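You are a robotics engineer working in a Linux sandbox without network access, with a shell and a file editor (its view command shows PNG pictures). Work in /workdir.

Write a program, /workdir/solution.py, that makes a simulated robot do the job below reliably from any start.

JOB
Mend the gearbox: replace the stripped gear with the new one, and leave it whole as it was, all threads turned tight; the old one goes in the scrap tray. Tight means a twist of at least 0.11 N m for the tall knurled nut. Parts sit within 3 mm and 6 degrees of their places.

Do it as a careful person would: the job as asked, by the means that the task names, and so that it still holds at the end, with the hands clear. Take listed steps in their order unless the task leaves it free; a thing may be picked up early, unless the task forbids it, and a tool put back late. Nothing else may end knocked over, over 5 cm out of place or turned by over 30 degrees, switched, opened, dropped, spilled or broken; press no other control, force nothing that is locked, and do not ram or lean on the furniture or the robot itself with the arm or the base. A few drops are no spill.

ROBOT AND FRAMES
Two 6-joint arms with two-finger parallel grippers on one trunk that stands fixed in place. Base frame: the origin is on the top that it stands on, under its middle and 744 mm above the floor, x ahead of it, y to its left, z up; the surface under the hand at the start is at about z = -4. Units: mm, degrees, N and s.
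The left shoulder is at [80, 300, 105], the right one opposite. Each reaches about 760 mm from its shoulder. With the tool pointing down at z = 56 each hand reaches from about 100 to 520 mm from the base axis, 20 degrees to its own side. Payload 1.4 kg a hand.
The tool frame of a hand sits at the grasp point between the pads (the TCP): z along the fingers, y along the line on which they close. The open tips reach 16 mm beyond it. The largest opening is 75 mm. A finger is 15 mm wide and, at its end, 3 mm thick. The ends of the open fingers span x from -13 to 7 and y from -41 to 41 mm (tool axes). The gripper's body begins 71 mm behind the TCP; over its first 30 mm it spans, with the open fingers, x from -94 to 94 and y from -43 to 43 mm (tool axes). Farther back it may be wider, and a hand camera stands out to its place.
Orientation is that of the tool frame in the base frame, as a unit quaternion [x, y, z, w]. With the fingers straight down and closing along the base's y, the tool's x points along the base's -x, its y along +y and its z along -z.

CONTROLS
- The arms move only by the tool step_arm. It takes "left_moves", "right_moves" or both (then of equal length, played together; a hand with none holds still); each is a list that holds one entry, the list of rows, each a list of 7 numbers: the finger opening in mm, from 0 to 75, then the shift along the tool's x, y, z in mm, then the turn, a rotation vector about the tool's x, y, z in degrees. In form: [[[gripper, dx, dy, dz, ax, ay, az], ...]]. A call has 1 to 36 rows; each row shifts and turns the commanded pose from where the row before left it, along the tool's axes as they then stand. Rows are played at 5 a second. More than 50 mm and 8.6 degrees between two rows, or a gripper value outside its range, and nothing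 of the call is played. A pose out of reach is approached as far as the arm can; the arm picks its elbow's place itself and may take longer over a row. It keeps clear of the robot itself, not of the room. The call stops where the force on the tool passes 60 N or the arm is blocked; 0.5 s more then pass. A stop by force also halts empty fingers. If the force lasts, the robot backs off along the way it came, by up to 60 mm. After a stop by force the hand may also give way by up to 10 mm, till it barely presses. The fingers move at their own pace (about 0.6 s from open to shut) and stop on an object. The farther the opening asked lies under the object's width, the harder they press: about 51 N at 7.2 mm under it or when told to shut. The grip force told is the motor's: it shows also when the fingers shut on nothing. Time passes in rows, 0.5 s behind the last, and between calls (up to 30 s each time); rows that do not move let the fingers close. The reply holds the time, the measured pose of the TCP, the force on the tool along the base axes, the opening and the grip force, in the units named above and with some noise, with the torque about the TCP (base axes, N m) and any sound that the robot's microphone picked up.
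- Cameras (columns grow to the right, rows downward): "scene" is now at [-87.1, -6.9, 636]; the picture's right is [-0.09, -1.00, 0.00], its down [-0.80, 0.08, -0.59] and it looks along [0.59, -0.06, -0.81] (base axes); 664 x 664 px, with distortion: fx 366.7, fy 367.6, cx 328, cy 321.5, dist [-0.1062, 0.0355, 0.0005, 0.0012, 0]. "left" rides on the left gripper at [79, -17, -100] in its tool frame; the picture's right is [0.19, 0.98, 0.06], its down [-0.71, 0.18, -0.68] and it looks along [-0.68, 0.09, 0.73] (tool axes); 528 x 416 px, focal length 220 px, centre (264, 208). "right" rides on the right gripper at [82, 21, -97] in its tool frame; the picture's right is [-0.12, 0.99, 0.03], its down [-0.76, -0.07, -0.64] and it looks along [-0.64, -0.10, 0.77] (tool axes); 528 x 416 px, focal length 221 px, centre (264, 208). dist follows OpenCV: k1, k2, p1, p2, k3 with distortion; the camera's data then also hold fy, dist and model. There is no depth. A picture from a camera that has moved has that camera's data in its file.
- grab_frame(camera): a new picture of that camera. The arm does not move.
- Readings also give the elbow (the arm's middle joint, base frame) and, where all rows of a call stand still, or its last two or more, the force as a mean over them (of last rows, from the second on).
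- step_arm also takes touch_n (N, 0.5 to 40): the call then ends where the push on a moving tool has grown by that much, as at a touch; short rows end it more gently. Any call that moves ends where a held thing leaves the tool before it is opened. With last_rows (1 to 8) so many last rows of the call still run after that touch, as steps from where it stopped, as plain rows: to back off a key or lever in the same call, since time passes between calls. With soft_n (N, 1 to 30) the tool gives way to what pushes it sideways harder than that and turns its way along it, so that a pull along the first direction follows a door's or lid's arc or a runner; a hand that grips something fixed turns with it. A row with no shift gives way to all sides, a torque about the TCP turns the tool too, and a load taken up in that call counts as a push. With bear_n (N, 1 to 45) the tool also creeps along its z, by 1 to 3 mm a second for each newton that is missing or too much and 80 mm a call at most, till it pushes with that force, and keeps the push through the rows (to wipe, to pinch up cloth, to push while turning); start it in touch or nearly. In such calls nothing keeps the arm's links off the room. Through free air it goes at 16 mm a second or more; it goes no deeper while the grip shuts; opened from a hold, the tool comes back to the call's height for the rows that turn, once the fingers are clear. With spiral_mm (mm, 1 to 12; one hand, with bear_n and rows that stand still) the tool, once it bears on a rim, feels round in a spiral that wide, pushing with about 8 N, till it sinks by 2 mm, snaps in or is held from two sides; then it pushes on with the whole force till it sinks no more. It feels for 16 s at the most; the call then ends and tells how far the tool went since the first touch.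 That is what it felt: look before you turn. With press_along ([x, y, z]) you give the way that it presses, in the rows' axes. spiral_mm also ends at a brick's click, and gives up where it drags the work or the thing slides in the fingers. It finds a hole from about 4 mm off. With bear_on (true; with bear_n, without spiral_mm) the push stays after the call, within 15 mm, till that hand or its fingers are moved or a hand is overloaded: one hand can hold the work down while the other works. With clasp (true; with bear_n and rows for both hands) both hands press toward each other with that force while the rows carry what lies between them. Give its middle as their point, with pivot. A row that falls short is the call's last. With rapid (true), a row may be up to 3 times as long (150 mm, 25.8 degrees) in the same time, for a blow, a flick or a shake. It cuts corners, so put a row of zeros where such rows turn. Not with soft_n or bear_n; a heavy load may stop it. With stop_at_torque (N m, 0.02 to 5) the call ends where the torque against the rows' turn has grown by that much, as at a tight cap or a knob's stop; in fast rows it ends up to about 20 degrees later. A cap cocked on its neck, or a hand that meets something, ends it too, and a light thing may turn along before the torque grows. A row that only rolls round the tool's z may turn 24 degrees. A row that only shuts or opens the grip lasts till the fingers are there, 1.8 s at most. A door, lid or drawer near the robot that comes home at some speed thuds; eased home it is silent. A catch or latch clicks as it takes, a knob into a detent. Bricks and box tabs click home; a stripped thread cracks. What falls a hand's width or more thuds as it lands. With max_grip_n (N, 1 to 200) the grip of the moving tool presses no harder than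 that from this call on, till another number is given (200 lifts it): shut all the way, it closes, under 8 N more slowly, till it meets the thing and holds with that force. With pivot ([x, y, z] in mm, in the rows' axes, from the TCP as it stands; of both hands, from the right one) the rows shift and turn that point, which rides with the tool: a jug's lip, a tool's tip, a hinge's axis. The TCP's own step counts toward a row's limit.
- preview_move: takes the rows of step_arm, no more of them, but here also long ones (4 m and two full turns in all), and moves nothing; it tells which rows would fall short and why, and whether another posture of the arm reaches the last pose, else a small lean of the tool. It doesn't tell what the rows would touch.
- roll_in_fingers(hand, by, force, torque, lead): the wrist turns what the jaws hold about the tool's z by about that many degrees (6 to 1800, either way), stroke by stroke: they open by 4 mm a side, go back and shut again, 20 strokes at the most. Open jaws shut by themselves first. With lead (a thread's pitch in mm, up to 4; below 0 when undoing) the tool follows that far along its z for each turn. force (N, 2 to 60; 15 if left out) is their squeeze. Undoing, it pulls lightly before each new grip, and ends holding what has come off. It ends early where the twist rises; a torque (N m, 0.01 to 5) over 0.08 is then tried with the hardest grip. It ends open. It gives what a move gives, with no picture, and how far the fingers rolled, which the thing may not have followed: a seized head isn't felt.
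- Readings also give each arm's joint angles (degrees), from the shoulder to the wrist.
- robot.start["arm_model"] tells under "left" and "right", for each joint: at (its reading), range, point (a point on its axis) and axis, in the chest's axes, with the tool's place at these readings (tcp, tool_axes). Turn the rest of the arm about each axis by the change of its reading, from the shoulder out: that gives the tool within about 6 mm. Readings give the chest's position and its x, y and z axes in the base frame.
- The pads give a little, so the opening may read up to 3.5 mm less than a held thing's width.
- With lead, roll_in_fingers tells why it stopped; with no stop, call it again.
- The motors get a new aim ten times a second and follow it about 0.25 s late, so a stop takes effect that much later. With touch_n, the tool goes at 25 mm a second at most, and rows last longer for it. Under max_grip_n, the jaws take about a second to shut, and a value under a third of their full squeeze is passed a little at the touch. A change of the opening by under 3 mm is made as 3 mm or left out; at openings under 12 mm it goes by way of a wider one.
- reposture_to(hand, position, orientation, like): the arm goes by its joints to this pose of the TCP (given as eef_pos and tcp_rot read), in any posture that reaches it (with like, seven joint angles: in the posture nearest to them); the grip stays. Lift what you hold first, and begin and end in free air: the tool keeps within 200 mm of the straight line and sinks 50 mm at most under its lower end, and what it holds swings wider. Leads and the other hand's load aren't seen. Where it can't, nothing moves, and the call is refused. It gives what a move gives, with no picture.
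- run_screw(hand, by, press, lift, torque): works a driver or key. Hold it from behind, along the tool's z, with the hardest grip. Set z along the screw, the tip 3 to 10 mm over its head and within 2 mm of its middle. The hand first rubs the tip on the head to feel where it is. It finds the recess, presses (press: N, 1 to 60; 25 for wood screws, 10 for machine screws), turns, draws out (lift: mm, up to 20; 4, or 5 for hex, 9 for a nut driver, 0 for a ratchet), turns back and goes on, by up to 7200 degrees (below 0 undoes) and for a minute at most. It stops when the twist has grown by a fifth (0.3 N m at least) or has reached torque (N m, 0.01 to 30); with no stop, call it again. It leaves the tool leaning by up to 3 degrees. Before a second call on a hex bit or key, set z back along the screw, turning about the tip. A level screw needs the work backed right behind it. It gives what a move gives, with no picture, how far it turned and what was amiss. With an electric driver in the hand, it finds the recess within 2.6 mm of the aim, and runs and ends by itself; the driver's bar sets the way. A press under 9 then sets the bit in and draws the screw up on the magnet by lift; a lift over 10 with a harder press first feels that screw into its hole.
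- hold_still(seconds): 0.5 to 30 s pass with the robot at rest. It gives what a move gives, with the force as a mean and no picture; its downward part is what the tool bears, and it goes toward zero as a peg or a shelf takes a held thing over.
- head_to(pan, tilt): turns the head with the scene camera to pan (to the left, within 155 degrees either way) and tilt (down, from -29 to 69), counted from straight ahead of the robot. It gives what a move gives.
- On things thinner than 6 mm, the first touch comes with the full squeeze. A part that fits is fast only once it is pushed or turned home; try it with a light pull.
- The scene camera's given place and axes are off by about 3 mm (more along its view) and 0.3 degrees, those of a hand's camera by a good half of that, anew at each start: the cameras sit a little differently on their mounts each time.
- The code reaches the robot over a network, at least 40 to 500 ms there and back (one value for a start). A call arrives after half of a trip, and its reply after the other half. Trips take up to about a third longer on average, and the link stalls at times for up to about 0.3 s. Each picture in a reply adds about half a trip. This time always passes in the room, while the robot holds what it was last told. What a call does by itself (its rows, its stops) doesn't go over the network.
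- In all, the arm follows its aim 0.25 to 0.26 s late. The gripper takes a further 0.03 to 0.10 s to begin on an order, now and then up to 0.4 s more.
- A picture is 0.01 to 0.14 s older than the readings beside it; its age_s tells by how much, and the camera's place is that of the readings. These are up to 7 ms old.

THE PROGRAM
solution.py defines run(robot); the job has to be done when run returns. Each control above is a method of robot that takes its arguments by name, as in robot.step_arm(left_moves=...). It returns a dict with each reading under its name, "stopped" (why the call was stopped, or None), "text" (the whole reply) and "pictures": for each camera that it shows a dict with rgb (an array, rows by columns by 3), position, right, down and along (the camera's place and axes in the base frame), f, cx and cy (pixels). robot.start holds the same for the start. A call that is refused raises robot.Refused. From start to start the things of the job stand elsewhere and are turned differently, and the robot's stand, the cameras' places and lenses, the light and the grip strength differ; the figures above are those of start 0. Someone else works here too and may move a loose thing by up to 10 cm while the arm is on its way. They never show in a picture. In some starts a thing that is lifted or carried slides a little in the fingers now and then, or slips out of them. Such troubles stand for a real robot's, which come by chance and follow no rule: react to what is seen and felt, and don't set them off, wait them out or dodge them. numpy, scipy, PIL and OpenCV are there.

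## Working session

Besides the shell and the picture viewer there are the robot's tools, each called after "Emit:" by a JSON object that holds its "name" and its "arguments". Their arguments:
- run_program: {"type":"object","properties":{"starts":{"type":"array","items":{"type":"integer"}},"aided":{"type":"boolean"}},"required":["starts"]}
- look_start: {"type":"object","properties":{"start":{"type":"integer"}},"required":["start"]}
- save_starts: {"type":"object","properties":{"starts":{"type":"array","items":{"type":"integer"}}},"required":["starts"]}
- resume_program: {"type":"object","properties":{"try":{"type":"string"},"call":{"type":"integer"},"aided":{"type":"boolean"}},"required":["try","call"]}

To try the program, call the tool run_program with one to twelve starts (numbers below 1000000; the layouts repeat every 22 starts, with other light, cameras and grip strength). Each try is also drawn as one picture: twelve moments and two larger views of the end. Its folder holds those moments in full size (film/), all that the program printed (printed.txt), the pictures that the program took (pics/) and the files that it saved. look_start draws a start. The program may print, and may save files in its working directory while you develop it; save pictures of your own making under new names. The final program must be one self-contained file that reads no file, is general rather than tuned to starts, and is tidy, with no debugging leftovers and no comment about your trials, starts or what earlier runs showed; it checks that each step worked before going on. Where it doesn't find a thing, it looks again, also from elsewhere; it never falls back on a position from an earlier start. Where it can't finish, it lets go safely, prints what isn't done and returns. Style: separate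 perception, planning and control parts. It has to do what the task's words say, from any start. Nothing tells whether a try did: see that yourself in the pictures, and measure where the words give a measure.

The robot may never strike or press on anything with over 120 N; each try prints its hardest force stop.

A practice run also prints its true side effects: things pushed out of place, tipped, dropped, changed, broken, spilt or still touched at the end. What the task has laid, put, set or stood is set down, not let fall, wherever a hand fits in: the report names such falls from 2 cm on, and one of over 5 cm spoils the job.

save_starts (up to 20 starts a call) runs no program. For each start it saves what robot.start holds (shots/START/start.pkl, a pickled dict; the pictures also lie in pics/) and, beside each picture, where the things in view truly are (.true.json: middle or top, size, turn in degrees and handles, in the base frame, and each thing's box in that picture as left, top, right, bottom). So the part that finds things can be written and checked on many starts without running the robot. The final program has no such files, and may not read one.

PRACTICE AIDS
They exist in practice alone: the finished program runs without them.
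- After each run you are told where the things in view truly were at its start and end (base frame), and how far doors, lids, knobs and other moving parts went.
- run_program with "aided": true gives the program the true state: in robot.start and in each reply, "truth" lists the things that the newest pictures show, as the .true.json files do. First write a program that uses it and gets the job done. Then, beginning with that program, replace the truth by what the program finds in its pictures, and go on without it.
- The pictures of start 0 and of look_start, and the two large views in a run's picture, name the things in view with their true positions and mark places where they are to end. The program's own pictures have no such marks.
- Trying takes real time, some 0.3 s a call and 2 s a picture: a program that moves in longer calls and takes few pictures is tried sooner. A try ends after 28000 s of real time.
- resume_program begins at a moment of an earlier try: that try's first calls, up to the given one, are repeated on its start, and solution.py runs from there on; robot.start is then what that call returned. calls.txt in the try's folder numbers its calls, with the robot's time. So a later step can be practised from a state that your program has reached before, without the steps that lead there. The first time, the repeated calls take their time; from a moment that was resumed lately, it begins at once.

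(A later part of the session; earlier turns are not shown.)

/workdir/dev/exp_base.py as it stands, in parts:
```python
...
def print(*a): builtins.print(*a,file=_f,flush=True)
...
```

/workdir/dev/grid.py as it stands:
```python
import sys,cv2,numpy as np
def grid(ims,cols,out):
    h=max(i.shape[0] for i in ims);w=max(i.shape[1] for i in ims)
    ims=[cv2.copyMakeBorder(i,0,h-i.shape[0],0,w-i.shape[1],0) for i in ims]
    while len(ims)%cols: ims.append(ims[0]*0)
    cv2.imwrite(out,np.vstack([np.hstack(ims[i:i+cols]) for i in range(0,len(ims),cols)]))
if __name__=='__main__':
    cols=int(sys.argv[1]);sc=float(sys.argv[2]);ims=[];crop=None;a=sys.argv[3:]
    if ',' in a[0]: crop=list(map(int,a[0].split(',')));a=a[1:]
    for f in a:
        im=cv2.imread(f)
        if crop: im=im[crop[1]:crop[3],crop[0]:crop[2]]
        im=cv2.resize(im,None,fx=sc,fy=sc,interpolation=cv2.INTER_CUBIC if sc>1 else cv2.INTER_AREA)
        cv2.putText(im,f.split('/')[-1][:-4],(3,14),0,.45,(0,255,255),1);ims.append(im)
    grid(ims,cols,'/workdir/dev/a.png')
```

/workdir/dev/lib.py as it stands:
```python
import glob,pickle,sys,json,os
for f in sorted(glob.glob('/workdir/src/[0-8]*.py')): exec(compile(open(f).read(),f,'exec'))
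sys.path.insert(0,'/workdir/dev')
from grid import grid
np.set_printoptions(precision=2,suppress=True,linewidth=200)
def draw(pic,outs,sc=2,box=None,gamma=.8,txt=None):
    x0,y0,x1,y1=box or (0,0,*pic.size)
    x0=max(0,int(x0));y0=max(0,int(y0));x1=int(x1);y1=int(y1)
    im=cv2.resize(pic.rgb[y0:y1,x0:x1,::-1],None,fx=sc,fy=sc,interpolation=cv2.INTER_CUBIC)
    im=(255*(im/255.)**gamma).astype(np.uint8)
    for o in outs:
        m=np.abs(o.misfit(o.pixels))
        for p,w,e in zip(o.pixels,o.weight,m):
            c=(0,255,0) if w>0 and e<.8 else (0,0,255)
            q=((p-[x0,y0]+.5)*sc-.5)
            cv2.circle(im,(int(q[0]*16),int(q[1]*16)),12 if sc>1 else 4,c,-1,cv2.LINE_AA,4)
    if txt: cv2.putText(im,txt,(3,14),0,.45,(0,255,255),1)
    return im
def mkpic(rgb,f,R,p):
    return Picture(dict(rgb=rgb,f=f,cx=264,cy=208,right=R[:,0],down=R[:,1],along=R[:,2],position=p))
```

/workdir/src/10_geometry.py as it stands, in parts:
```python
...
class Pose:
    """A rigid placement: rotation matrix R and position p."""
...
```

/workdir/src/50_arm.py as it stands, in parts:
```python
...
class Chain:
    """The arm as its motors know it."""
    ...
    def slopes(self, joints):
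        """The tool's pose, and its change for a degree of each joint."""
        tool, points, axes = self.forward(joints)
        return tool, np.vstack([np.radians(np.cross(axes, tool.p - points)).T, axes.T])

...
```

```bash
cd /workdir/dev; for s in 0 4; do grep -v "settled\|fingers\|look" ../runs/008_start$s/log.txt | sed 's/  */ /g; s/ax \[[^]]*\]//' | cut -c1-150; done; cat > t.py <<'E'
from lib import *
for st in(0,4):
    L=pickle.load(open(f'../runs/008_start{st}/log.pkl','rb'));s=pickle.load(open(f'../shots/{st}/start.pkl','rb'))
    ch=Chain(s['arm_model']['left'],Pose(None,s['chest position']))
    g=lambda t:[l for l in L if l[0]==t]
    E=np.array([l[2]-l[1] for l in g('sweep')]);up=np.r_[E[5:9],E[-3:]];dn=E[16:25];mid=(up.mean(0)+dn.mean(0))/2
    print('fric',(dn.mean(0)-up.mean(0))/2,'mid',mid,'sd',dn.std(0))
    for t in('d1','d2','slow'):E=np.array([l[2]-l[1] for l in g(t)]);print(t,E.mean(0)-mid,E.std(0))
    for j in range(5):
        D=g('stiff%d'%j);e=np.array([(l[1]-l[2])[j] for l in D]);t=[]
        for l in D:
            J=ch.slopes(l[2])[1];t.append((np.degrees(J[:3]).T@l[3]/1000+J[3:].T@l[4])[j])
        print(j,'K',round(np.polyfit(np.radians(e),t,1)[0],1),'e',e,'t',np.array(t))
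E
python3 t.py| sed 's/  */ /g'
```

```text
 T rled nut [45.3 -0.6 82. ] -96.0 0
shut #72 tip [46.21 1.08 81.29]  w 13.6 sq 50.5 F [-1.2 1.7 1.1] M [-0.12 0.03 0.04] j6 7 
shut #120 tip [46.07 1.13 81.23]  w 13.9 sq 12.6 F [ 1.9 -1.7 1.7] M [ 0.01 -0.06 -0.02] j6 43 
 T rled nut [45.3 -0.6 82. ] -97.0 0
[[ 0.05 0.08 0.08 0.08 0.12 0.13 0.15 0.07 0.07 0.1 0.06 0.07]
 [ 0.14 -0.65 -0.84 -0.97 -1. -1.01 -1.06 -0.52 -0.38 -0.38 -0.63 -0.58]]
twisted #132 tip [47.86 3.14 81.51]  w 13.9 sq 13.5 F [ 2.2 -3.8 1.4] M [ 0.06 -0.14 0.07] j6 -14 
 T rled nut [45.3 -0.6 82. ] -102.0 0
torque stop 0.06 #133 tip [50.07 2.25 81.13]  w 14.1 sq 14.2 F [-0.5 -1. 0.7] M [ 0.09 -0.05 0.07] j6 -32 
torque stop 0.12 #134 tip [50.02 0.25 81.34]  w 14.1 sq 13.9 F [-3. 1.6 -0.4] M [-0.07 -0.02 0.2 ] j6 -50 
torque stop 0.2 #135 tip [50.12 -1.47 81.34]  w 13.9 sq 13.3 F [ 1.3 0.8 -0.4] M [0.01 0.1 0.08] j6 -69 
 T rled nut [45.3 -0.6 82. ] -103.0 0
shut #143 tip [45.26 1.71 80.37]  w 14.1 sq 24.7 F [-0.8 -0.4 0.3] M [0.02 0.06 0.02] j6 43 
 T rled nut [45.3 -0.6 82. ] -103.0 0
[[ 0. 0.09 0.15 0.19 0.11 0.12 0.13 0.17 0.12 0.09 0.1 0.14]
 [ 0.85 0.49 0.41 0.21 0.11 -0.04 0.06 0.18 0.3 0.51 -0.08 0.27]]
twisted #155 tip [49.18 2.56 80.75]  w 14.1 sq 25.0 F [ 4.4 -2.7 1.8] M [-0.01 -0.06 0.14] j6 -15 
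 T rled nut [45.3 -0.6 82. ] -104.0 0
torque stop 0.06 #156 tip [48.89 1.74 80.96]  w 13.9 sq 24.4 F [ 0.7 -2.7 2.7] M [-0.06 -0.03 0.04] j6 -33 
torque stop 0.12 #157 tip [49.44 0.17 81.14]  w 13.9 sq 23.7 F [-1.1 0.7 0.5] M [-0.05 0.12 0.01] j6 -44 stopped in row 8 (left hand): the torque grew
torque stop 0.2 #158 tip [49.35 0.01 81.09]  w 13.9 sq 23.3 F [-0.5 0.1 -0.3] M [0.06 0.08 0.03] j6 -46 stopped in row 3 (left hand): the torque grew 
 T rled nut [45.3 -0.6 82. ] -106.0 0
shut #166 tip [44.12 9.47 77.7 ]  w 11.8 sq 30.0 F [ 3. 1.4 -0.2] M [-0.31 0.18 -0.42] j6 41 
 T rled nut [46.3 -0.5 82. ] -110.0 0
[[-0.1 -0.08 0.07 0.06 0.07 0.05 0.06 0.02 0.05 0.04 0.02 0.04]
 [ 1.77 0.81 0.26 0.49 0.62 0.5 0.3 0.07 0.12 0.35 0.4 0.47]]
twisted #178 tip [43.31 13.99 77.16]  w 0.0 sq 11.6 F [ 3. -1.9 2.6] M [ 0.01 -0.05 0.04] j6 -15 
 T rled nut [45.3 -0.6 82. ] -110.0 0
torque stop 0.06 #179 tip [44.79 15.06 77.82]  w 0.0 sq 12.0 F [-1.8 1.8 -0.8] M [-0.01 -0.01 0.02] j6 -33 
torque stop 0.12 #180 tip [45.92 15.21 79.35]  w 0.0 sq 11.8 F [ 0.4 -0.1 -0.3] M [0.02 0.02 0. ] j6 -51 
torque stop 0.2 #181 tip [47.42 15.67 80.46]  w 0.0 sq 12.5 F [ 1.4 -1.3 0.2] M [ 0.01 -0.02 0.05] j6 -70 
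 T rled nut [45.3 -0.6 82. ] -110.0 0
shut #189 tip [45.66 14.73 81.12]  w 0.0 sq 39.3 F [0.4 1.2 0.2] M [ 0.03 0. -0.01] j6 43 
 T rled nut [45.3 -0.6 82. ] -110.0 0
[[ 0.06 -0.01 0.03 0. 0.04 0.02 0.05 0.05 0.05 0.03 0.02 0.04]
 [ 0.8 0.75 0.91 0.54 0.86 0.81 0.9 0.69 0.7 0.88 0.88 0.85]]
twisted #201 tip [43.25 14.69 77.49]  w 0.0 sq 39.5 F [ 1.3 -1.2 1.5] M [0.02 0.06 0.04] j6 -15 
 T rled nut [45.3 -0.6 82. ] -110.0 0
torque stop 0.06 #202 tip [44.19 13.95 78.15]  w 0.0 sq 39.6 F [-1.4 1.2 -1.1] M [-0.02 0.01 0.05] j6 -33 
torque stop 0.12 #203 tip [45.73 14.22 79.16]  w 0.0 sq 39.0 F [ 1.2 -0.8 -0.7] M [0.01 0.02 0.03] j6 -51 
torque stop 0.2 #204 tip [46.73 14.73 80.31]  w 0.0 sq 39.4 F [-2.5 1.8 -1.5] M [-0.01 -0.01 0.03] j6 -70 
 T rled nut [45.3 -0.6 82. ] -110.0 0
 T rled nut [47.7 0.2 88. ] 94.0 0
shut #69 tip [47.38 -0.54 88.8 ]  w 14.2 sq 49.7 F [-0.7 -0.3 0.5] M [-0.11 0.06 -0.01] j6 5 
shut #113 tip [47.16 0.27 89.16]  w 14.9 sq 13.2 F [ 0.5 0.5 -0.5] M [-0.03 0.01 -0.03] j6 40 
 T rled nut [47.7 0.2 88. ] 99.0 0
[[ 0.05 0. 0.03 -0.03 0.05 0.01 0.02 0.06 0.03 0.08 0.07 0.06]
 [-0.33 -0.57 -0.21 -0.35 -0.41 -0.6 -0.3 -0.27 -0.5 -0.55 -0.22 -0.47]]
twisted #125 tip [47.66 -0.34 88.8 ]  w 14.9 sq 12.6 F [-0.5 -0.7 0.2] M [ 0. -0.06 0.06] j6 -16 
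 T rled nut [47.7 0.2 88. ] 37.0 0
torque stop 0.06 #126 tip [47.61 -0.23 88.61]  w 14.9 sq 12.9 F [ 0.2 -0.3 -0.7] M [ 0. -0.15 0.03] j6 -34 
torque stop 0.12 #127 tip [47.68 -0.18 88.36]  w 14.9 sq 12.8 F [-0.2 -1.4 -0.8] M [ 0.04 -0.16 0. ] j6 -52 
torque stop 0.2 #128 tip [47.46 0.1 88.07]  w 14.9 sq 12.5 F [ 2.5 -3.1 1.1] M [0.05 0.01 0.02] j6 -71 
 T rled nut [47.7 0.2 87. ] -20.0 0
shut #132 tip [46.86 0.26 88.85]  w 14.5 sq 26.5 F [-1.6 2.6 0.2] M [ 0.01 0.07 -0.04] j6 40 
 T rled nut [47.7 0.2 87. ] -20.0 0
[[ 0.02 0.02 0.03 0.01 0. 0.05 0.01 0.07 0.02 -0.01 0.02 0.02]
 [ 0.1 0.28 -0.1 0.05 -0.1 0. 0.17 0.1 -0. -0.1 0.23 -0.14]]
twisted #144 tip [48.36 -0.14 88.71]  w 14.5 sq 25.9 F [ 1. -2. 1.7] M [-0.02 -0.05 0.02] j6 -16 
 T rled nut [47.7 0.2 87. ] -81.0 0
torque stop 0.06 #145 tip [48.17 -0.06 88.72]  w 14.5 sq 25.7 F [ 4.5 -3.4 2.8] M [-0.01 0.22 0.04] j6 -34 
torque stop 0.12 #146 tip [47.36 -0.11 88.37]  w 14.5 sq 25.7 F [-2.4 1.9 -0.8] M [0.02 0.04 0.06] j6 -52 
torque stop 0.2 #147 tip [47.39 -0.13 88.16]  w 14.5 sq 25.6 F [-0.8 3.2 0.2] M [-0.14 -0.02 -0.02] j6 -72 
 T rled nut [47.7 0.2 87. ] -138.0 0
shut #152 tip [46.87 0.28 88.75]  w 14.5 sq 32.1 F [-0.4 -1. -0.4] M [ 0.05 0.04 -0.04] j6 40 
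 T rled nut [47.7 0.2 87. ] -138.0 0
[[ 0.03 0. 0.03 -0.02 -0.03 0.06 0.02 0.01 0.07 0.04 0.01 0.02]
 [-0.17 -0.31 -0.31 0.12 0.1 -0.21 -0.13 -0.08 -0.16 -0.01 0.05 -0.12]]
twisted #164 tip [47.51 -0.41 88.39]  w 14.5 sq 31.8 F [0.6 0.1 0.3] M [-0.05 -0.05 0.02] j6 -17 
 T rled nut [47.7 0.2 87. ] 161.0 0
torque stop 0.06 #165 tip [47.61 -0.15 88.3 ]  w 14.5 sq 32.5 F [ 1.7 -1.1 1.8] M [ 0.01 -0.03 0.03] j6 -34 
torque stop 0.12 #166 tip [47.44 -0.33 88.06]  w 14.5 sq 31.5 F [-3.5 3.4 0.9] M [-0.03 -0.21 0.05] j6 -52 
torque stop 0.2 #167 tip [47.7 -0.15 87.77]  w 14.2 sq 31.3 F [-1.2 2.1 -0.6] M [ 0.01 -0.04 0.02] j6 -71 
 T rled nut [47.7 0.2 87. ] 104.0 0
shut #172 tip [46.73 0.18 88.82]  w 14.2 sq 50.2 F [0.6 1. 0.8] M [-0.23 0.01 0.03] j6 40 
 T rled nut [47.7 0.2 87. ] 105.0 0
[[ 0.04 -0.02 0.01 0.04 0.05 0.07 0.04 0.02 0.03 0.02 0.05 0.04]
 [-0.34 -0.4 -0.5 -0.4 -0.3 -0.22 -0.33 -0.42 -0.31 -0.08 -0.22 -0.52]]
twisted #184 tip [47.63 -0.4 88.28]  w 14.2 sq 49.8 F [ 1.5 1.9 -0.4] M [-0.11 -0.04 0.04] j6 -16 
 T rled nut [47.7 0.2 87. ] 43.0 0
torque stop 0.06 #185 tip [47.58 -0.44 88.4 ]  w 14.2 sq 50.2 F [ 0.4 -1.6 -0.2] M [ 0.06 -0.13 0.06] j6 -34 
torque stop 0.12 #186 tip [47.44 -0.09 88.24]  w 14.2 sq 50.5 F [0.9 0.7 0.1] M [-0.19 -0.18 0. ] j6 -52 
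torque stop 0.2 #187 tip [47.29 0.39 87.85]  w 14.2 sq 50.6 F [0.6 0.3 0. ] M [-0.07 0.01 0.06] j6 -71 
 T rled nut [47.7 0.2 87. ] -14.0 0
fric [0.14 0.19 0.07 0.07 0.18 0.2 ] mid [-0.14 -0.94 1.64 -1.31 -0.13 -0.16] sd [0.13 0.12 0.14 0.2 0.13 0.12]
d1 [-0.14 -0.36 0.63 -1.08 -0.2 -0.3 ] [0.13 0.23 0.4 0.39 0.16 0.22]
d2 [-0.25 -0.37 0.64 -1.23 -0.22 -0.38] [0.11 0.19 0.29 0.19 0.13 0.15]
slow [-0.14 -0.44 0.68 -1.21 -0.2 -0.26] [0.2 0.19 0.31 0.2 0.22 0.2 ]
0 K -62.4 e [ 1.16 1.83 0.86 0.28 -0.26 -0.74 0.15 0.67] t [-0.76 -1.5 -0.43 -0.14 0.75 1.33 0.57 -0.16]
1 K -49.9 e [ 1.98 2.63 1.62 0.64 0.34 -0.34 0.69 1.55] t [-0.28 -1.34 -0.95 -0.31 0.44 1.75 0.55 -0.08]
2 K -59.1 e [-1.23 -0.78 -1.54 -2.21 -2.79 -2.94 -2.2 -1.32] t [ 0.03 -1.97 0.03 0.3 0.8 0.68 0.26 -1.07]
3 K -8.8 e [ 3.88 5.56 3.73 2.15 0.31 -1.51 0.47 2.18] t [-0.74 -0.54 -0.52 -0.1 0.14 0.35 0.04 0.17]
4 K -7.0 e [ 2.24 3.68 1.83 0.04 -1.45 -2.95 -0.96 0.64 0.39 0.4 0.6 0.57 0.65 0.64 0.71 0.2 ] t [-0.19 -0.43 -0.35 -0.12 0.14 0.38 0.25 -0.06 -0.07 0.01 0.04 -0.07 0.14 0.14 0.04 0.08]
fric [0.11 0.22 0.11 0.16 0.16 0.24] mid [-0.03 0.24 -0.2 0.1 0.02 -0.05] sd [0.11 0.09 0.17 0.15 0.1 0.17]
d1 [-0.09 0.06 0.08 -0.18 -0.02 -0.12] [0.13 0.11 0.18 0.13 0.06 0.06]
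d2 [-0.15 -0.02 0.24 -0.22 -0.03 -0.19] [0.09 0.08 0.11 0.12 0.08 0.07]
slow [-0.04 -0.12 0.13 -0.15 0.19 -0.12] [0.14 0.32 0.22 0.26 0.24 0.19]
0 K -59.6 e [ 1.03 1.27 0.34 -0.12 -0.35 -0.98 -0.02 0.58] t [-0.82 -1.42 -0.56 -0.08 0.59 1.08 0.57 -0.06]
1 K -45.7 e [ 0.39 0.95 -0. -0.56 -1.09 -2.02 -1.12 -0.11] t [-0.3 -0.86 -0.61 -0.2 0.92 1.29 1.05 -0.02]
2 K -66.8 e [ 0.59 1.18 0.12 -0.17 -0.57 -1.38 -0.45 0.2 ] t [-0.81 -1.95 0.49 0.62 1.03 1.1 -0.48 -0.77]
3 K -12.7 e [ 1.87 3.73 1.9 -0.01 -1.62 -3.48 -1.75 0.24] t [-0.66 -0.85 0.04 0.4 0.73 0.5 0.67 -0.12]
4 K -7.9 e [ 1.68 3.27 1.38 -0.37 -1.71 -3.31 -1.35 0.24 0.24 -0.04 -0.41 -0.07] t [-0.24 -0.53 -0.26 -0.08 0.19 0.38 0.21 -0.08 0.06 0.2 0.07 -0.08]
```

```bash
cd /workdir && ls && ls src dev runs && cat src/10_geometry.py src/20_models.py
```

```text
dev
pics
runs
shots
solution.py
src
start0
dev:
a.png
ba0.py
cov.pkl
exp1.py
exp_base.py
fit2.py
fitfing.py
fitkin.py
fitkin2.py
fitmodel.py
fitsag.py
grid.py
kin.py
lib.py
m0.png
m1.png
m2.png
m3.png
mont.py
t.py
views.pkl
zoom.py

runs:
003_start0
004_start0
004_start13
004_start2
004_start22
004_start4
004_start5
005_start0
006_start0
007_start0
008_start0
008_start4

src:
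10_geometry.py
20_models.py
30_vision.py
50_arm.py
import cv2
import numpy as np
from scipy import ndimage
from scipy.optimize import least_squares
from scipy.spatial.transform import Rotation

# =====================================================================================
# Geometry
# =====================================================================================

X, Y, Z = np.eye(3)


def unit(v):
    v = np.asarray(v, float)
    return v / np.maximum(np.linalg.norm(v, axis=-1, keepdims=True), 1e-12)


def wrap(angle, period=360.0):
    return (angle + period / 2) % period - period / 2


def turn(degrees):
    """Rotation matrix of a rotation vector in degrees."""
    return cv2.Rodrigues(np.radians(np.asarray(degrees, float)))[0]


def turn_vector(matrix):
    return Rotation.from_matrix(matrix).as_rotvec(degrees=True)


def heading(v):
    return float(np.degrees(np.arctan2(v[1], v[0])))


def level(degrees):
    """Horizontal unit vector of that heading."""
    return np.array([np.cos(np.radians(degrees)), np.sin(np.radians(degrees)), 0.0])


def angle_between(a, b):
    return float(np.degrees(np.arccos(np.clip(unit(a) @ unit(b), -1, 1))))


def swing(a, b):
    """Smallest rotation that takes direction a to direction b."""
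    axis = np.cross(a, b)
    if np.linalg.norm(axis) < 1e-9:
        axis = np.cross(a, X if abs(unit(a)[0]) < 0.9 else Y)
    return turn(unit(axis) * angle_between(a, b))


class Pose:
    """A rigid placement: rotation matrix R and position p."""

    def __init__(self, R=None, p=(0, 0, 0)):
        self.R = np.eye(3) if R is None else np.asarray(R, float)
        self.p = np.array(p, float)

    def __matmul__(self, other):
        return Pose(self.R @ other.R, self.R @ other.p + self.p)

    def __call__(self, points):
        return np.asarray(points, float) @ self.R.T + self.p

    @property
    def inv(self):
        return Pose(self.R.T, -self.R.T @ self.p)

    def shifted(self, shift):
        return Pose(self.R, self.p + shift)

    def nudged(self, change):
        """Shifted by change[:3] and turned in place by change[3:], in the outer axes."""
        return Pose(turn(change[3:]) @ self.R, self.p + change[:3])

    def change_to(self, other):
        return np.r_[other.p - self.p, turn_vector(other.R @ self.R.T)]


def upright(place, yaw=0.0):
    return Pose(turn(Z * yaw), place)


def about(pivot, motion):
    """The rigid motion that turns by motion[3:] about the pivot and shifts by motion[:3]."""
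    R = turn(motion[3:])
    return Pose(R, pivot + motion[:3] - R @ pivot)


class Block:
    """A box along its frame's axes, or one that tapers to other xs, ys at its upper z.

    Only a sharp shape offers its edges for fitting; the others just hide what is behind them."""

    def __init__(self, xs, ys, zs, upper=None, sharp=True, spacing=3.0):
        spans = np.sort(np.array([(xs, ys), upper or (xs, ys)], float))
        corners = np.array([[[(spans[k, 0, i], spans[k, 1, j], zs[k]) for k in (0, 1)]
                             for j in (0, 1)] for i in (0, 1)])
        normals, offsets = [], []
        points, tangents = [np.zeros((0, 3))], [np.zeros((0, 3))]
        for axis in range(3):
            faces = np.moveaxis(corners, axis, 0).reshape(2, 4, 3)
            for sign, face in zip((-1, 1), faces):
                normal = unit(np.cross(face[1] - face[0], face[2] - face[0]))
                normals.append(normal * np.sign(normal[axis]) * sign)
                offsets.append(normals[-1] @ face[0])
            for a, b in zip(*faces) if sharp else ():
                count = max(int(np.linalg.norm(b - a) / spacing + 0.37), 1)
                points.append(a + (np.arange(count)[:, None] + 0.5) / count * (b - a))
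                tangents.append(np.tile(unit(b - a), (count, 1)))
        self.normals, self.offsets = np.array(normals), np.array(offsets)
        self.points, self.tangents = np.vstack(points), np.vstack(tangents)

    def edges(self, eye):
        return self.points, self.tangents


class Round:
    """A convex turned solid: a profile of (height, radius) about an axis through a point."""

    def __init__(self, centre, profile, axis=2, rings=None, spacing=2.0, sharp=True):
        self.centre = np.array(centre, float)
        self.axis, self.u, self.v = np.roll(np.eye(3), -axis, 0)
        self.profile = np.array(profile, float)
        self.spacing, self.sharp = spacing, sharp
        spokes = self._spokes(np.arange(16) * np.pi / 8)
        normals = [[-self.axis, self.axis]]
        offsets = [[-self.profile[0, 0], self.profile[-1, 0]]]
        for (h0, r0), (h1, r1) in zip(self.profile, self.profile[1:]):
            out, up = unit([h1 - h0, r0 - r1])
            normals.append(spokes * out + self.axis * up)
            offsets.append([0.98 * r0 * out + h0 * up] * 16)
        self.normals = np.vstack(normals)
        self.offsets = np.concatenate(offsets) + self.normals @ self.centre
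        points, tangents = [np.zeros((0, 3))], [np.zeros((0, 3))]
        rings = self.profile[[0, -1]] if rings is None else rings
        for height, radius in rings if sharp else ():
            count = max(int(2 * np.pi * radius / spacing), 10)
            spokes = self._spokes(np.arange(count) * 2 * np.pi / count)
            points.append(self.centre + self.axis * height + spokes * radius)
            tangents.append(np.cross(self.axis, spokes))
        self.points, self.tangents = np.vstack(points), np.vstack(tangents)

    def _spokes(self, angles):
        return np.outer(np.cos(angles), self.u) + np.outer(np.sin(angles), self.v)

    def edges(self, eye):
        """The rings, and the outline as seen from the eye."""
        points, tangents = [self.points], [self.tangents]
        eye = eye - self.centre
        towards = np.arctan2(eye @ self.v, eye @ self.u)
        away = np.hypot(eye @ self.u, eye @ self.v) + 1e-9
        for (h0, r0), (h1, r1) in zip(self.profile, self.profile[1:]) if self.sharp else ():
            count = int((h1 - h0) / self.spacing + 0.37)
            share = (np.arange(count)[:, None] + 0.5) / max(count, 1)
            cosine = (r0 + (eye @ self.axis - h0) * (r1 - r0) / (h1 - h0)) / away
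            spread = np.arccos(np.clip(cosine, -1, 1))
            for spoke in self._spokes([towards - spread, towards + spread]) * (abs(cosine) < 1):
                a, b = self.axis * h0 + spoke * r0, self.axis * h1 + spoke * r1
                points.append(self.centre + a + share * (b - a))
                tangents.append(np.tile(unit(b - a), (count, 1)))
        return np.vstack(points), np.vstack(tangents)


class Body:
    """Convex shapes that stand together at a pose, at some scale of their nominal size."""

    def __init__(self, shapes, pose=None, scale=1.0):
        self.shapes, self.pose, self.scale = shapes, pose or Pose(), scale

    def at(self, pose):
        return Body(self.shapes, pose, self.scale)

    def edges(self, eye):
        """Points on the edges, and the edges' directions there."""
        eye = self.pose.inv(eye) / self.scale
        points, tangents = zip(*(shape.edges(eye) for shape in self.shapes))
        return self.pose(np.vstack(points) * self.scale), np.vstack(tangents) @ self.pose.R.T

    def hides(self, eye, points, margin=-0.03):
        """Which points the body, grown by the margin, hides from the eye."""
        eye = self.pose.inv(eye) / self.scale
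        rays = self.pose.inv(points) / self.scale - eye
        hidden = np.zeros(len(rays), bool)
        for shape in self.shapes:
            rate = shape.normals @ rays.T + 1e-12
            reach = (shape.offsets + margin - shape.normals @ eye)[:, None] / rate
            enter = np.where(rate < 0, reach, 0).max(0)
            leave = np.where(rate > 0, reach, 1).min(0)
            hidden |= enter < leave
        return hidden
# =====================================================================================
# Shapes of the things, in mm at their nominal size
# =====================================================================================
# Gearbox frame: origin on the table midway between the studs, x away from the motor, z up.
# A part's frame has its origin in the middle of its underside.

BOARD_X, BOARD_Y, BOARD_TOP = (-180.3, 65.0), (-40.1, 69.8), 17.5
RIM = 68.6
STUD_X = 48.0
MOTOR_AXIS = (0, 20.5, 58.9)
EAR, LID_ROOF, LID_TOP, RIB_WIDTH = 3.2, 16.9, 28.1, 10.0
NUT_RADIUS, NUT_HEIGHT = 7.9, 27.2

FRAME = [
    Block(BOARD_X, BOARD_Y, (0, BOARD_TOP), spacing=4),
    Block((-36.9, 36.9), (-29.9, 29.9), (40.6, RIM)),
    Block((-57, 57), (-8.8, 8.8), (56.1, RIM)),
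    Block((-90, -37), (5, 32), (42, 60), sharp=False),
    Round(MOTOR_AXIS, [(-170, 42.2), (-110, 42.2)], 0, [(-153.7, 42.4), (-133.8, 42.4)], 3),
    Round(MOTOR_AXIS, [(-180, 30), (-170, 41.2), (-110, 41.2), (-90, 25)], 0, sharp=False),
    *(Round((x, y, BOARD_TOP), [(0, 3.1), (0.5, 3.1)], rings=[(0.5, 3.1)])
      for x in (-171.1, 55.8) for y in (-30.8, 60.6))]
LID = [
    Block((-37, 37), (-29.9, 29.9), (0, LID_ROOF)),
    Block((-59.1, 59.1), (-8.9, 8.9), (0, EAR)),
    Block((-15.6, 15.6), (-5, 5), (LID_ROOF, LID_TOP))]
NUT = [Round((0, 0, 0), [(0, NUT_RADIUS), (NUT_HEIGHT, NUT_RADIUS)], spacing=1.2)]

TIP = 15.0  # the fingertips, along the tool's z


def gripper(opening):
    """The fingers and the body behind them, in the tool's frame."""
    shapes = [Block((-94, 35), (-65, 65), (-130, -66), sharp=False)]
    for side in (-1, 1):
        def ys(inner, outer):
            return side * (opening / 2 + inner), side * (opening / 2 + outer)
        shapes += [
            Block((-33.3, 5.8), ys(0.8, 8.45), (-18, 14), ((-6.2, 5.45), ys(0.05, 2.85)),
                  spacing=1.5),
            Block((-60, 14), ys(0, 30), (-66, -17), ((-33, 8), ys(0.3, 9)), sharp=False)]
    return shapes
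```

```bash
cd /workdir && cat src/30_vision.py src/50_arm.py
```

```text
# =====================================================================================
# Perception: cameras and edges
# =====================================================================================


class Picture:
    """A picture with its lens and the pose of its camera."""

    def __init__(self, data):
        self.rgb = np.ascontiguousarray(data["rgb"], np.uint8)
        self.tone = np.sqrt(self.rgb.astype(np.float32) + 8) * 20
        self.size = np.array(self.rgb.shape[1::-1])
        self.focal = np.array([data["f"], data.get("fy", data["f"])], float)
        self.centre = np.array([data["cx"], data["cy"]], float) - 0.5
        self.dist = np.array(data.get("dist", np.zeros(5)), float)
        axes = np.array([data["right"], data["down"], data["along"]], float).T
        self.pose = Pose(Rotation.from_matrix(axes).as_matrix(), data["position"])
        self._edge_maps = None

    def project(self, points, pose=None):
        pose = pose or self.pose
        local = (np.asarray(points, float) - pose.p) @ pose.R
        xy = local[..., :2] / np.maximum(local[..., 2:], 1e-3)
        if self.dist.any():
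            k1, k2, p1, p2, k3 = self.dist
            x, y = np.moveaxis(np.clip(xy, -3, 3), -1, 0)
            r2 = x * x + y * y
            gain = 1 + r2 * (k1 + r2 * (k2 + r2 * k3))
            xy = np.stack([x * gain + 2 * p1 * x * y + p2 * (r2 + 2 * x * x),
                           y * gain + 2 * p2 * x * y + p1 * (r2 + 2 * y * y)], -1)
        return xy * self.focal + self.centre

    def rays(self, pixels):
        xy = (np.asarray(pixels, float).reshape(-1, 2) - self.centre) / self.focal
        if self.dist.any():
            xy = cv2.undistortPoints(xy[:, None], np.eye(3), self.dist)[:, 0]
        return unit(np.c_[xy, np.ones(len(xy))] @ self.pose.R.T)

    def on_level(self, pixels, height):
        """Where the pixels' rays meet the level plane at that height."""
        rays = self.rays(pixels)
        return self.pose.p + rays * (height - self.pose.p[2]) / np.minimum(rays[:, 2:], -1e-3)

    def shows(self, pixels, border=4):
        return ((pixels >= border) & (pixels <= self.size - 1 - border)).all(-1)

    def sample(self, pixels, image=None):
        """Values of an image of this size (the tone by default) at any array of pixels."""
        image = self.tone if image is None else image
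        flat = np.clip(pixels, -1e4, 1e4).astype(np.float32).reshape(-1, 2)
        grid = np.resize(flat, (len(flat) // 1024 + 1, 1024, 2))
        values = cv2.remap(image, grid, None, cv2.INTER_LINEAR, borderMode=cv2.BORDER_REPLICATE)
        tail = image.shape[2:]
        return values.reshape(-1, *tail)[:len(flat)].reshape(pixels.shape[:-1] + tail)

    def edge_distance(self, pixels, across):
        """Pixels from each place to the nearest edge that faces the given way."""
        if self._edge_maps is None:
            self._edge_maps = self._map_edges()
        facing = np.round(np.arctan2(across[..., 1], across[..., 0]) * 12 / np.pi).astype(int) % 12
        at = np.clip(np.round(pixels), 0, self.size - 1).astype(int)
        return self._edge_maps[facing, at[..., 1], at[..., 0]]

    def _map_edges(self):
        smooth = cv2.GaussianBlur(self.tone, (0, 0), 0.7)
        dx, dy = cv2.Sobel(smooth, cv2.CV_32F, 1, 0), cv2.Sobel(smooth, cv2.CV_32F, 0, 1)
        edges = cv2.Canny(dx.astype(np.int16), dy.astype(np.int16), 22, 45, L2gradient=True) > 0
        facing = np.degrees(np.arctan2(2 * (dx * dy).sum(2), (dx * dx - dy * dy).sum(2))) / 2
        maps = np.array([
            cv2.distanceTransform(np.uint8(~edges | (np.abs(wrap(facing - 15 * k, 180)) > 18)),
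                                  cv2.DIST_L2, 3) for k in range(12)])
        maps[:, [0, -1]] = maps[:, :, [0, -1]] = 6
        return np.minimum(maps, 99)


class Outline:
    """The visible edges of some bodies in a picture, and where the picture has them."""

    STEP = 0.5

    def __init__(self, picture, bodies, screens=(), margin=1.5):
        self.picture = picture
        eye = picture.pose.p
        points, tangents = map(np.vstack, zip(*(body.edges(eye) for body in bodies)))
        index = np.flatnonzero(picture.shows(picture.project(points)))
        for body in bodies:
            index = index[~body.hides(eye, points[index])]
        for body in screens:
            index = index[~body.hides(eye, points[index], margin)]
        self.index, self.points = index, points[index]
        self.pixels = picture.project(self.points)
        self.along = unit(picture.project(self.points + 0.1 * tangents[index]) - self.pixels)
        self.across = self.along[:, ::-1] * [1, -1]
        self.found = self.pixels
        self.weight = np.zeros(len(index))

    def __len__(self):
        return len(self.index)

    def strength(self, reach):
        """Offsets across the edges, and how strong an edge of that direction lies at each."""
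        offsets = np.arange(-reach - 1, reach + 1.01, self.STEP)
        line = self.pixels[:, None] + offsets[:, None] * self.across[:, None]
        lanes = [self.picture.sample(line + side * self.along[:, None]) for side in (-1, 0, 1)]
        tone = sum(lanes) / 3
        rise = np.linalg.norm(tone[:, 2:] - tone[:, :-2], axis=2)
        drift = np.linalg.norm(lanes[2] - lanes[0], axis=2)[:, 1:-1] / 2
        return offsets[1:-1], rise, rise > 1.5 * drift

    def match(self, reach):
        """Find the likeliest edge within reach (pixels) of each point."""
        if not len(self):
            return self
        offsets, rise, aligned = self.strength(reach)
        before, here, after = rise[:, :-2], rise[:, 1:-1], rise[:, 2:]
        strongest_near = ndimage.maximum_filter1d(rise, 9, axis=1)[:, 1:-1]
        peak = (here >= before) & (here > after) & (here > 6) & aligned[:, 1:-1]
        peak &= here > 0.35 * strongest_near
        merit = peak * here / (here + 25) * np.exp(-(offsets[1:-1] / reach) ** 2)
        best = np.arange(len(self)), merit.argmax(1)
        curve = np.minimum(before[best] - 2 * here[best] + after[best], -1e-6)
        fine = np.clip(0.5 * (before[best] - after[best]) / curve, -1, 1) * self.STEP
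        self.found = self.pixels + (offsets[1:-1][best[1]] + fine)[:, None] * self.across
        self.weight = peak[best] * here[best] / (here[best] + 15)
        return self

    def misfit(self, pixels):
        """How far across its edge each of these pixels lies from what was found."""
        return ((pixels - self.found) * self.across).sum(-1)

    def agreement(self, within=0.8):
        """Share of the points that lie on an edge of the picture."""
        good = (self.weight > 0) & (np.abs(self.misfit(self.pixels)) < within)
        return float(good.mean()) if len(self) else 0.0


def seek(outline, pivot, spread, rng, count=1500):
    """Random search for the small rigid motion that lays an outline on the picture's edges.

    The motion is a shift and a turn about the pivot; spread times a unit normal vector is a
    likely one."""
    picture = outline.picture
    pick = rng.permutation(len(outline))[:220]
    arms, across = outline.points[pick] - pivot, outline.across[pick]

    def pixels(draws):
        motion = draws @ spread.T
        turns = Rotation.from_rotvec(motion[:, 3:], degrees=True).as_matrix()
        return picture.project(arms @ turns.transpose(0, 2, 1) + pivot + motion[:, None, :3])

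    size = spread.shape[1]
    slopes = (pixels(np.eye(size) * 0.01) - outline.pixels[pick]).reshape(size, -1) * 100
    power, ways = np.linalg.eigh(slopes @ slopes.T / len(pick))
    draws = rng.normal(size=(count * 2, size))
    draws[0] = 0
    blur = np.clip(np.sqrt(power[-1]) / 3, 2, 8)
    while True:
        score = np.mean(1 / (1 + (picture.edge_distance(pixels(draws), across) / blur) ** 2), 1)
        best = draws[np.argsort(0.002 * (draws ** 2).sum(1) - score)[:count // 30]]
        if blur < 1.3:
            return spread @ best[0]
        blur *= 0.78
        jitter = ways / np.sqrt(4 + 2 * np.maximum(power, 0) / blur ** 2)
        draws = np.repeat(best, 20, 0)
        draws = np.vstack([best, draws + rng.normal(size=draws.shape) @ jitter.T])


def solve_step(outline, pixels_of, values, prior_pull, prior_weight, softness):
    """One robust Gauss-Newton step on matched edges; also returns the edges' information."""
    misfit = outline.misfit(pixels_of(values))
    slopes = np.array([(outline.misfit(pixels_of(values + 0.01 * way)) - misfit) * 100
                       for way in np.eye(len(values))]).T
    weight = outline.weight / (1 + (misfit / softness) ** 2) ** 2 / max(softness, 0.7) ** 2
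    information = slopes.T @ (weight[:, None] * slopes)
    step = np.linalg.solve(information + prior_weight, prior_pull - slopes.T @ (weight * misfit))
    return values + step, information


def fit_motion(picture, outline_at, pivot, spread, start=None, reaches=(4, 3, 2, 2, 1.5)):
    """Refine the rigid motion of an outline about a pivot; outline_at(motion) draws it afresh.

    Returns the motion, the last outline and the motion's covariance."""
    size = spread.shape[1]
    draw = np.zeros(size) if start is None else np.linalg.lstsq(spread, start, rcond=None)[0]
    information = np.zeros((size, size))
    for reach in reaches:
        outline = outline_at(about(pivot, spread @ draw)).match(reach)
        if len(outline) < 6:
            break
        rest = about(pivot, spread @ draw).inv(outline.points)
        for _ in range(3):
            draw, information = solve_step(
                outline, lambda d: picture.project(about(pivot, spread @ d)(rest)),
                draw, -draw, np.eye(size), 0.45 * reach)
    covariance = spread @ np.linalg.inv(information + np.eye(size)) @ spread.T
    return spread @ draw, outline_at(about(pivot, spread @ draw)).match(1.5), covariance
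# =====================================================================================
# Kinematics, and where the hands truly are
# =====================================================================================


class Chain:
    """The arm as its motors know it."""

    USED = [0, 1, 3, 4, 5, 6]

    def __init__(self, model, chest):
        self.rest = np.array(model["at"])[self.USED]
        self.low, self.high = np.array(model["range"])[self.USED].T
        self.points = chest(np.array(model["point"])[self.USED])
        self.axes = unit(np.array(model["axis"])[self.USED]) @ chest.R.T
        axes = Rotation.from_matrix(np.array(model["tool_axes"]).T).as_matrix()
        self.tool = chest @ Pose(axes, model["tcp"])

    def forward(self, joints):
        """The tool's pose, and a point and the direction of each joint's axis."""
        moved, points, axes = Pose(), [], []
        for point, axis, angle in zip(self.points, self.axes, joints - self.rest):
            points.append(moved(point))
            axes.append(moved.R @ axis)
            R = turn(axis * angle)
            moved = moved @ Pose(R, point - R @ point)
        return moved @ self.tool, np.array(points), np.array(axes)

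    def slopes(self, joints):
        """The tool's pose, and its change for a degree of each joint."""
        tool, points, axes = self.forward(joints)
        return tool, np.vstack([np.radians(np.cross(axes, tool.p - points)).T, axes.T])

    def inverse(self, goal, joints=None):
        """Joint angles for a pose, whatever their ranges; None if there are none."""
        if joints is None:
            joints = self.rest.copy()
            swivel = heading(goal.p - self.points[0]) - heading(self.tool.p - self.points[0])
            joints[0] += wrap(swivel) * self.axes[0, 2]
            tool, _, axes = self.forward(joints)
            joints[5] += heading(tool.R.T @ goal.R @ X) * (axes[5] @ tool.R @ Z)
        balance = np.array([1, 1, 1, 3.5, 3.5, 3.5])
        for _ in range(25):
            tool, slopes = self.slopes(joints)
            error, slopes = tool.change_to(goal) * balance, slopes * balance[:, None]
            if np.abs(error).max() < 0.02:
                return np.r_[joints[:5], wrap(joints[5])]
            step = np.linalg.solve(slopes.T @ slopes + 0.003 * np.eye(6), slopes.T @ error)
            joints = joints + step * min(1, 25 / np.abs(step).max())
        return None

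    def room(self, joints):
        """Degrees left to the nearest end of a range, or to a nearly straight elbow."""
        if joints is None:
            return -90.0
        return float(min((joints - self.low).min(), (self.high - joints).min(), joints[2] - 22))


class HandEstimate:
    """A Kalman filter for what lies between a hand's readings and its true pose."""

    OFFSET, BASE, MOUNT, SAG, PLAY, SIZE = (
        slice(0, 6), slice(6, 9), slice(9, 15), slice(15, 21), slice(21, 27), 27)
    PLAY_DEGREES = np.array([0.12, 0.06, 0.05, 0.07, 0.09, 0.08])

    def __init__(self, chain, mount):
        self.chain, self.given_mount = chain, mount
        self.state = np.zeros(28)
        self.state[self.SAG] = [0, 0.08, 0.03, 0.25, 0.07, 0]
        self.covariance = np.diag(np.r_[[2.5] * 6, [9] * 3, [1.7] * 3, [0.17] * 3,
                                        0, 0.06, 0.05, 0.1, 0.08, 0, self.PLAY_DEGREES, 0] ** 2)

    def joint_errors(self, joints, state):
        tool, points, axes = self.chain.forward(joints)
        levers = np.einsum("ij,ij->i", np.cross(tool(-120 * Z) - points, -Z), axes) / 100
        return state[self.OFFSET] + state[self.PLAY] + state[self.SAG] * levers

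    def true_tool(self, joints, state=None):
        state = self.state if state is None else state
        tool = self.chain.forward(joints + self.joint_errors(joints, state))[0]
        return tool.shifted(state[self.BASE])

    def mount(self, state=None):
        """The camera's pose in the tool's frame."""
        state = self.state if state is None else state
        return about(np.zeros(3), state[self.MOUNT]) @ self.given_mount

    def joints_for(self, tool, near=None):
        """The joint readings at which the tool truly has this pose."""
        joints = self.chain.inverse(tool.shifted(-self.state[self.BASE]), near)
        if joints is None:
            return None
        return joints - self.joint_errors(joints - self.state[self.OFFSET], self.state)

    def moved(self, travel):
        """A joint that has turned may rest anywhere in its play."""
        keep = np.ones(28)
        keep[self.PLAY] = np.exp(-np.abs(travel) / 0.3 - 0.05)
        self.state *= keep
        self.covariance *= np.outer(keep, keep)
        self.covariance[self.PLAY, self.PLAY] += np.diag(
            self.PLAY_DEGREES ** 2 * (1 - keep[self.PLAY] ** 2))

    def linearise(self, function, state):
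        value = function(state)
        return value, np.array([(function(state + way) - value) * 100
                                for way in np.eye(28) * 0.01]).T

    def doubt(self, function):
        slopes = self.linearise(function, self.state)[1]
        return slopes @ self.covariance @ slopes.T

    def observe(self, error_of, noise):
        """Take in a measurement: error_of(state) is zero for the true state, up to the noise."""
        state = self.state
        for _ in range(3):
            error, slopes = self.linearise(error_of, state)
            gain = np.linalg.solve(slopes @ self.covariance @ slopes.T + noise,
                                   slopes @ self.covariance).T
            before, state = state, self.state - gain @ (error + slopes @ (self.state - state))
            if np.abs(state - before).max() < 0.5:
                break
        rest = np.eye(28) - gain @ slopes
        self.state = state
        self.covariance = rest @ self.covariance @ rest.T + gain @ noise @ gain.T
```

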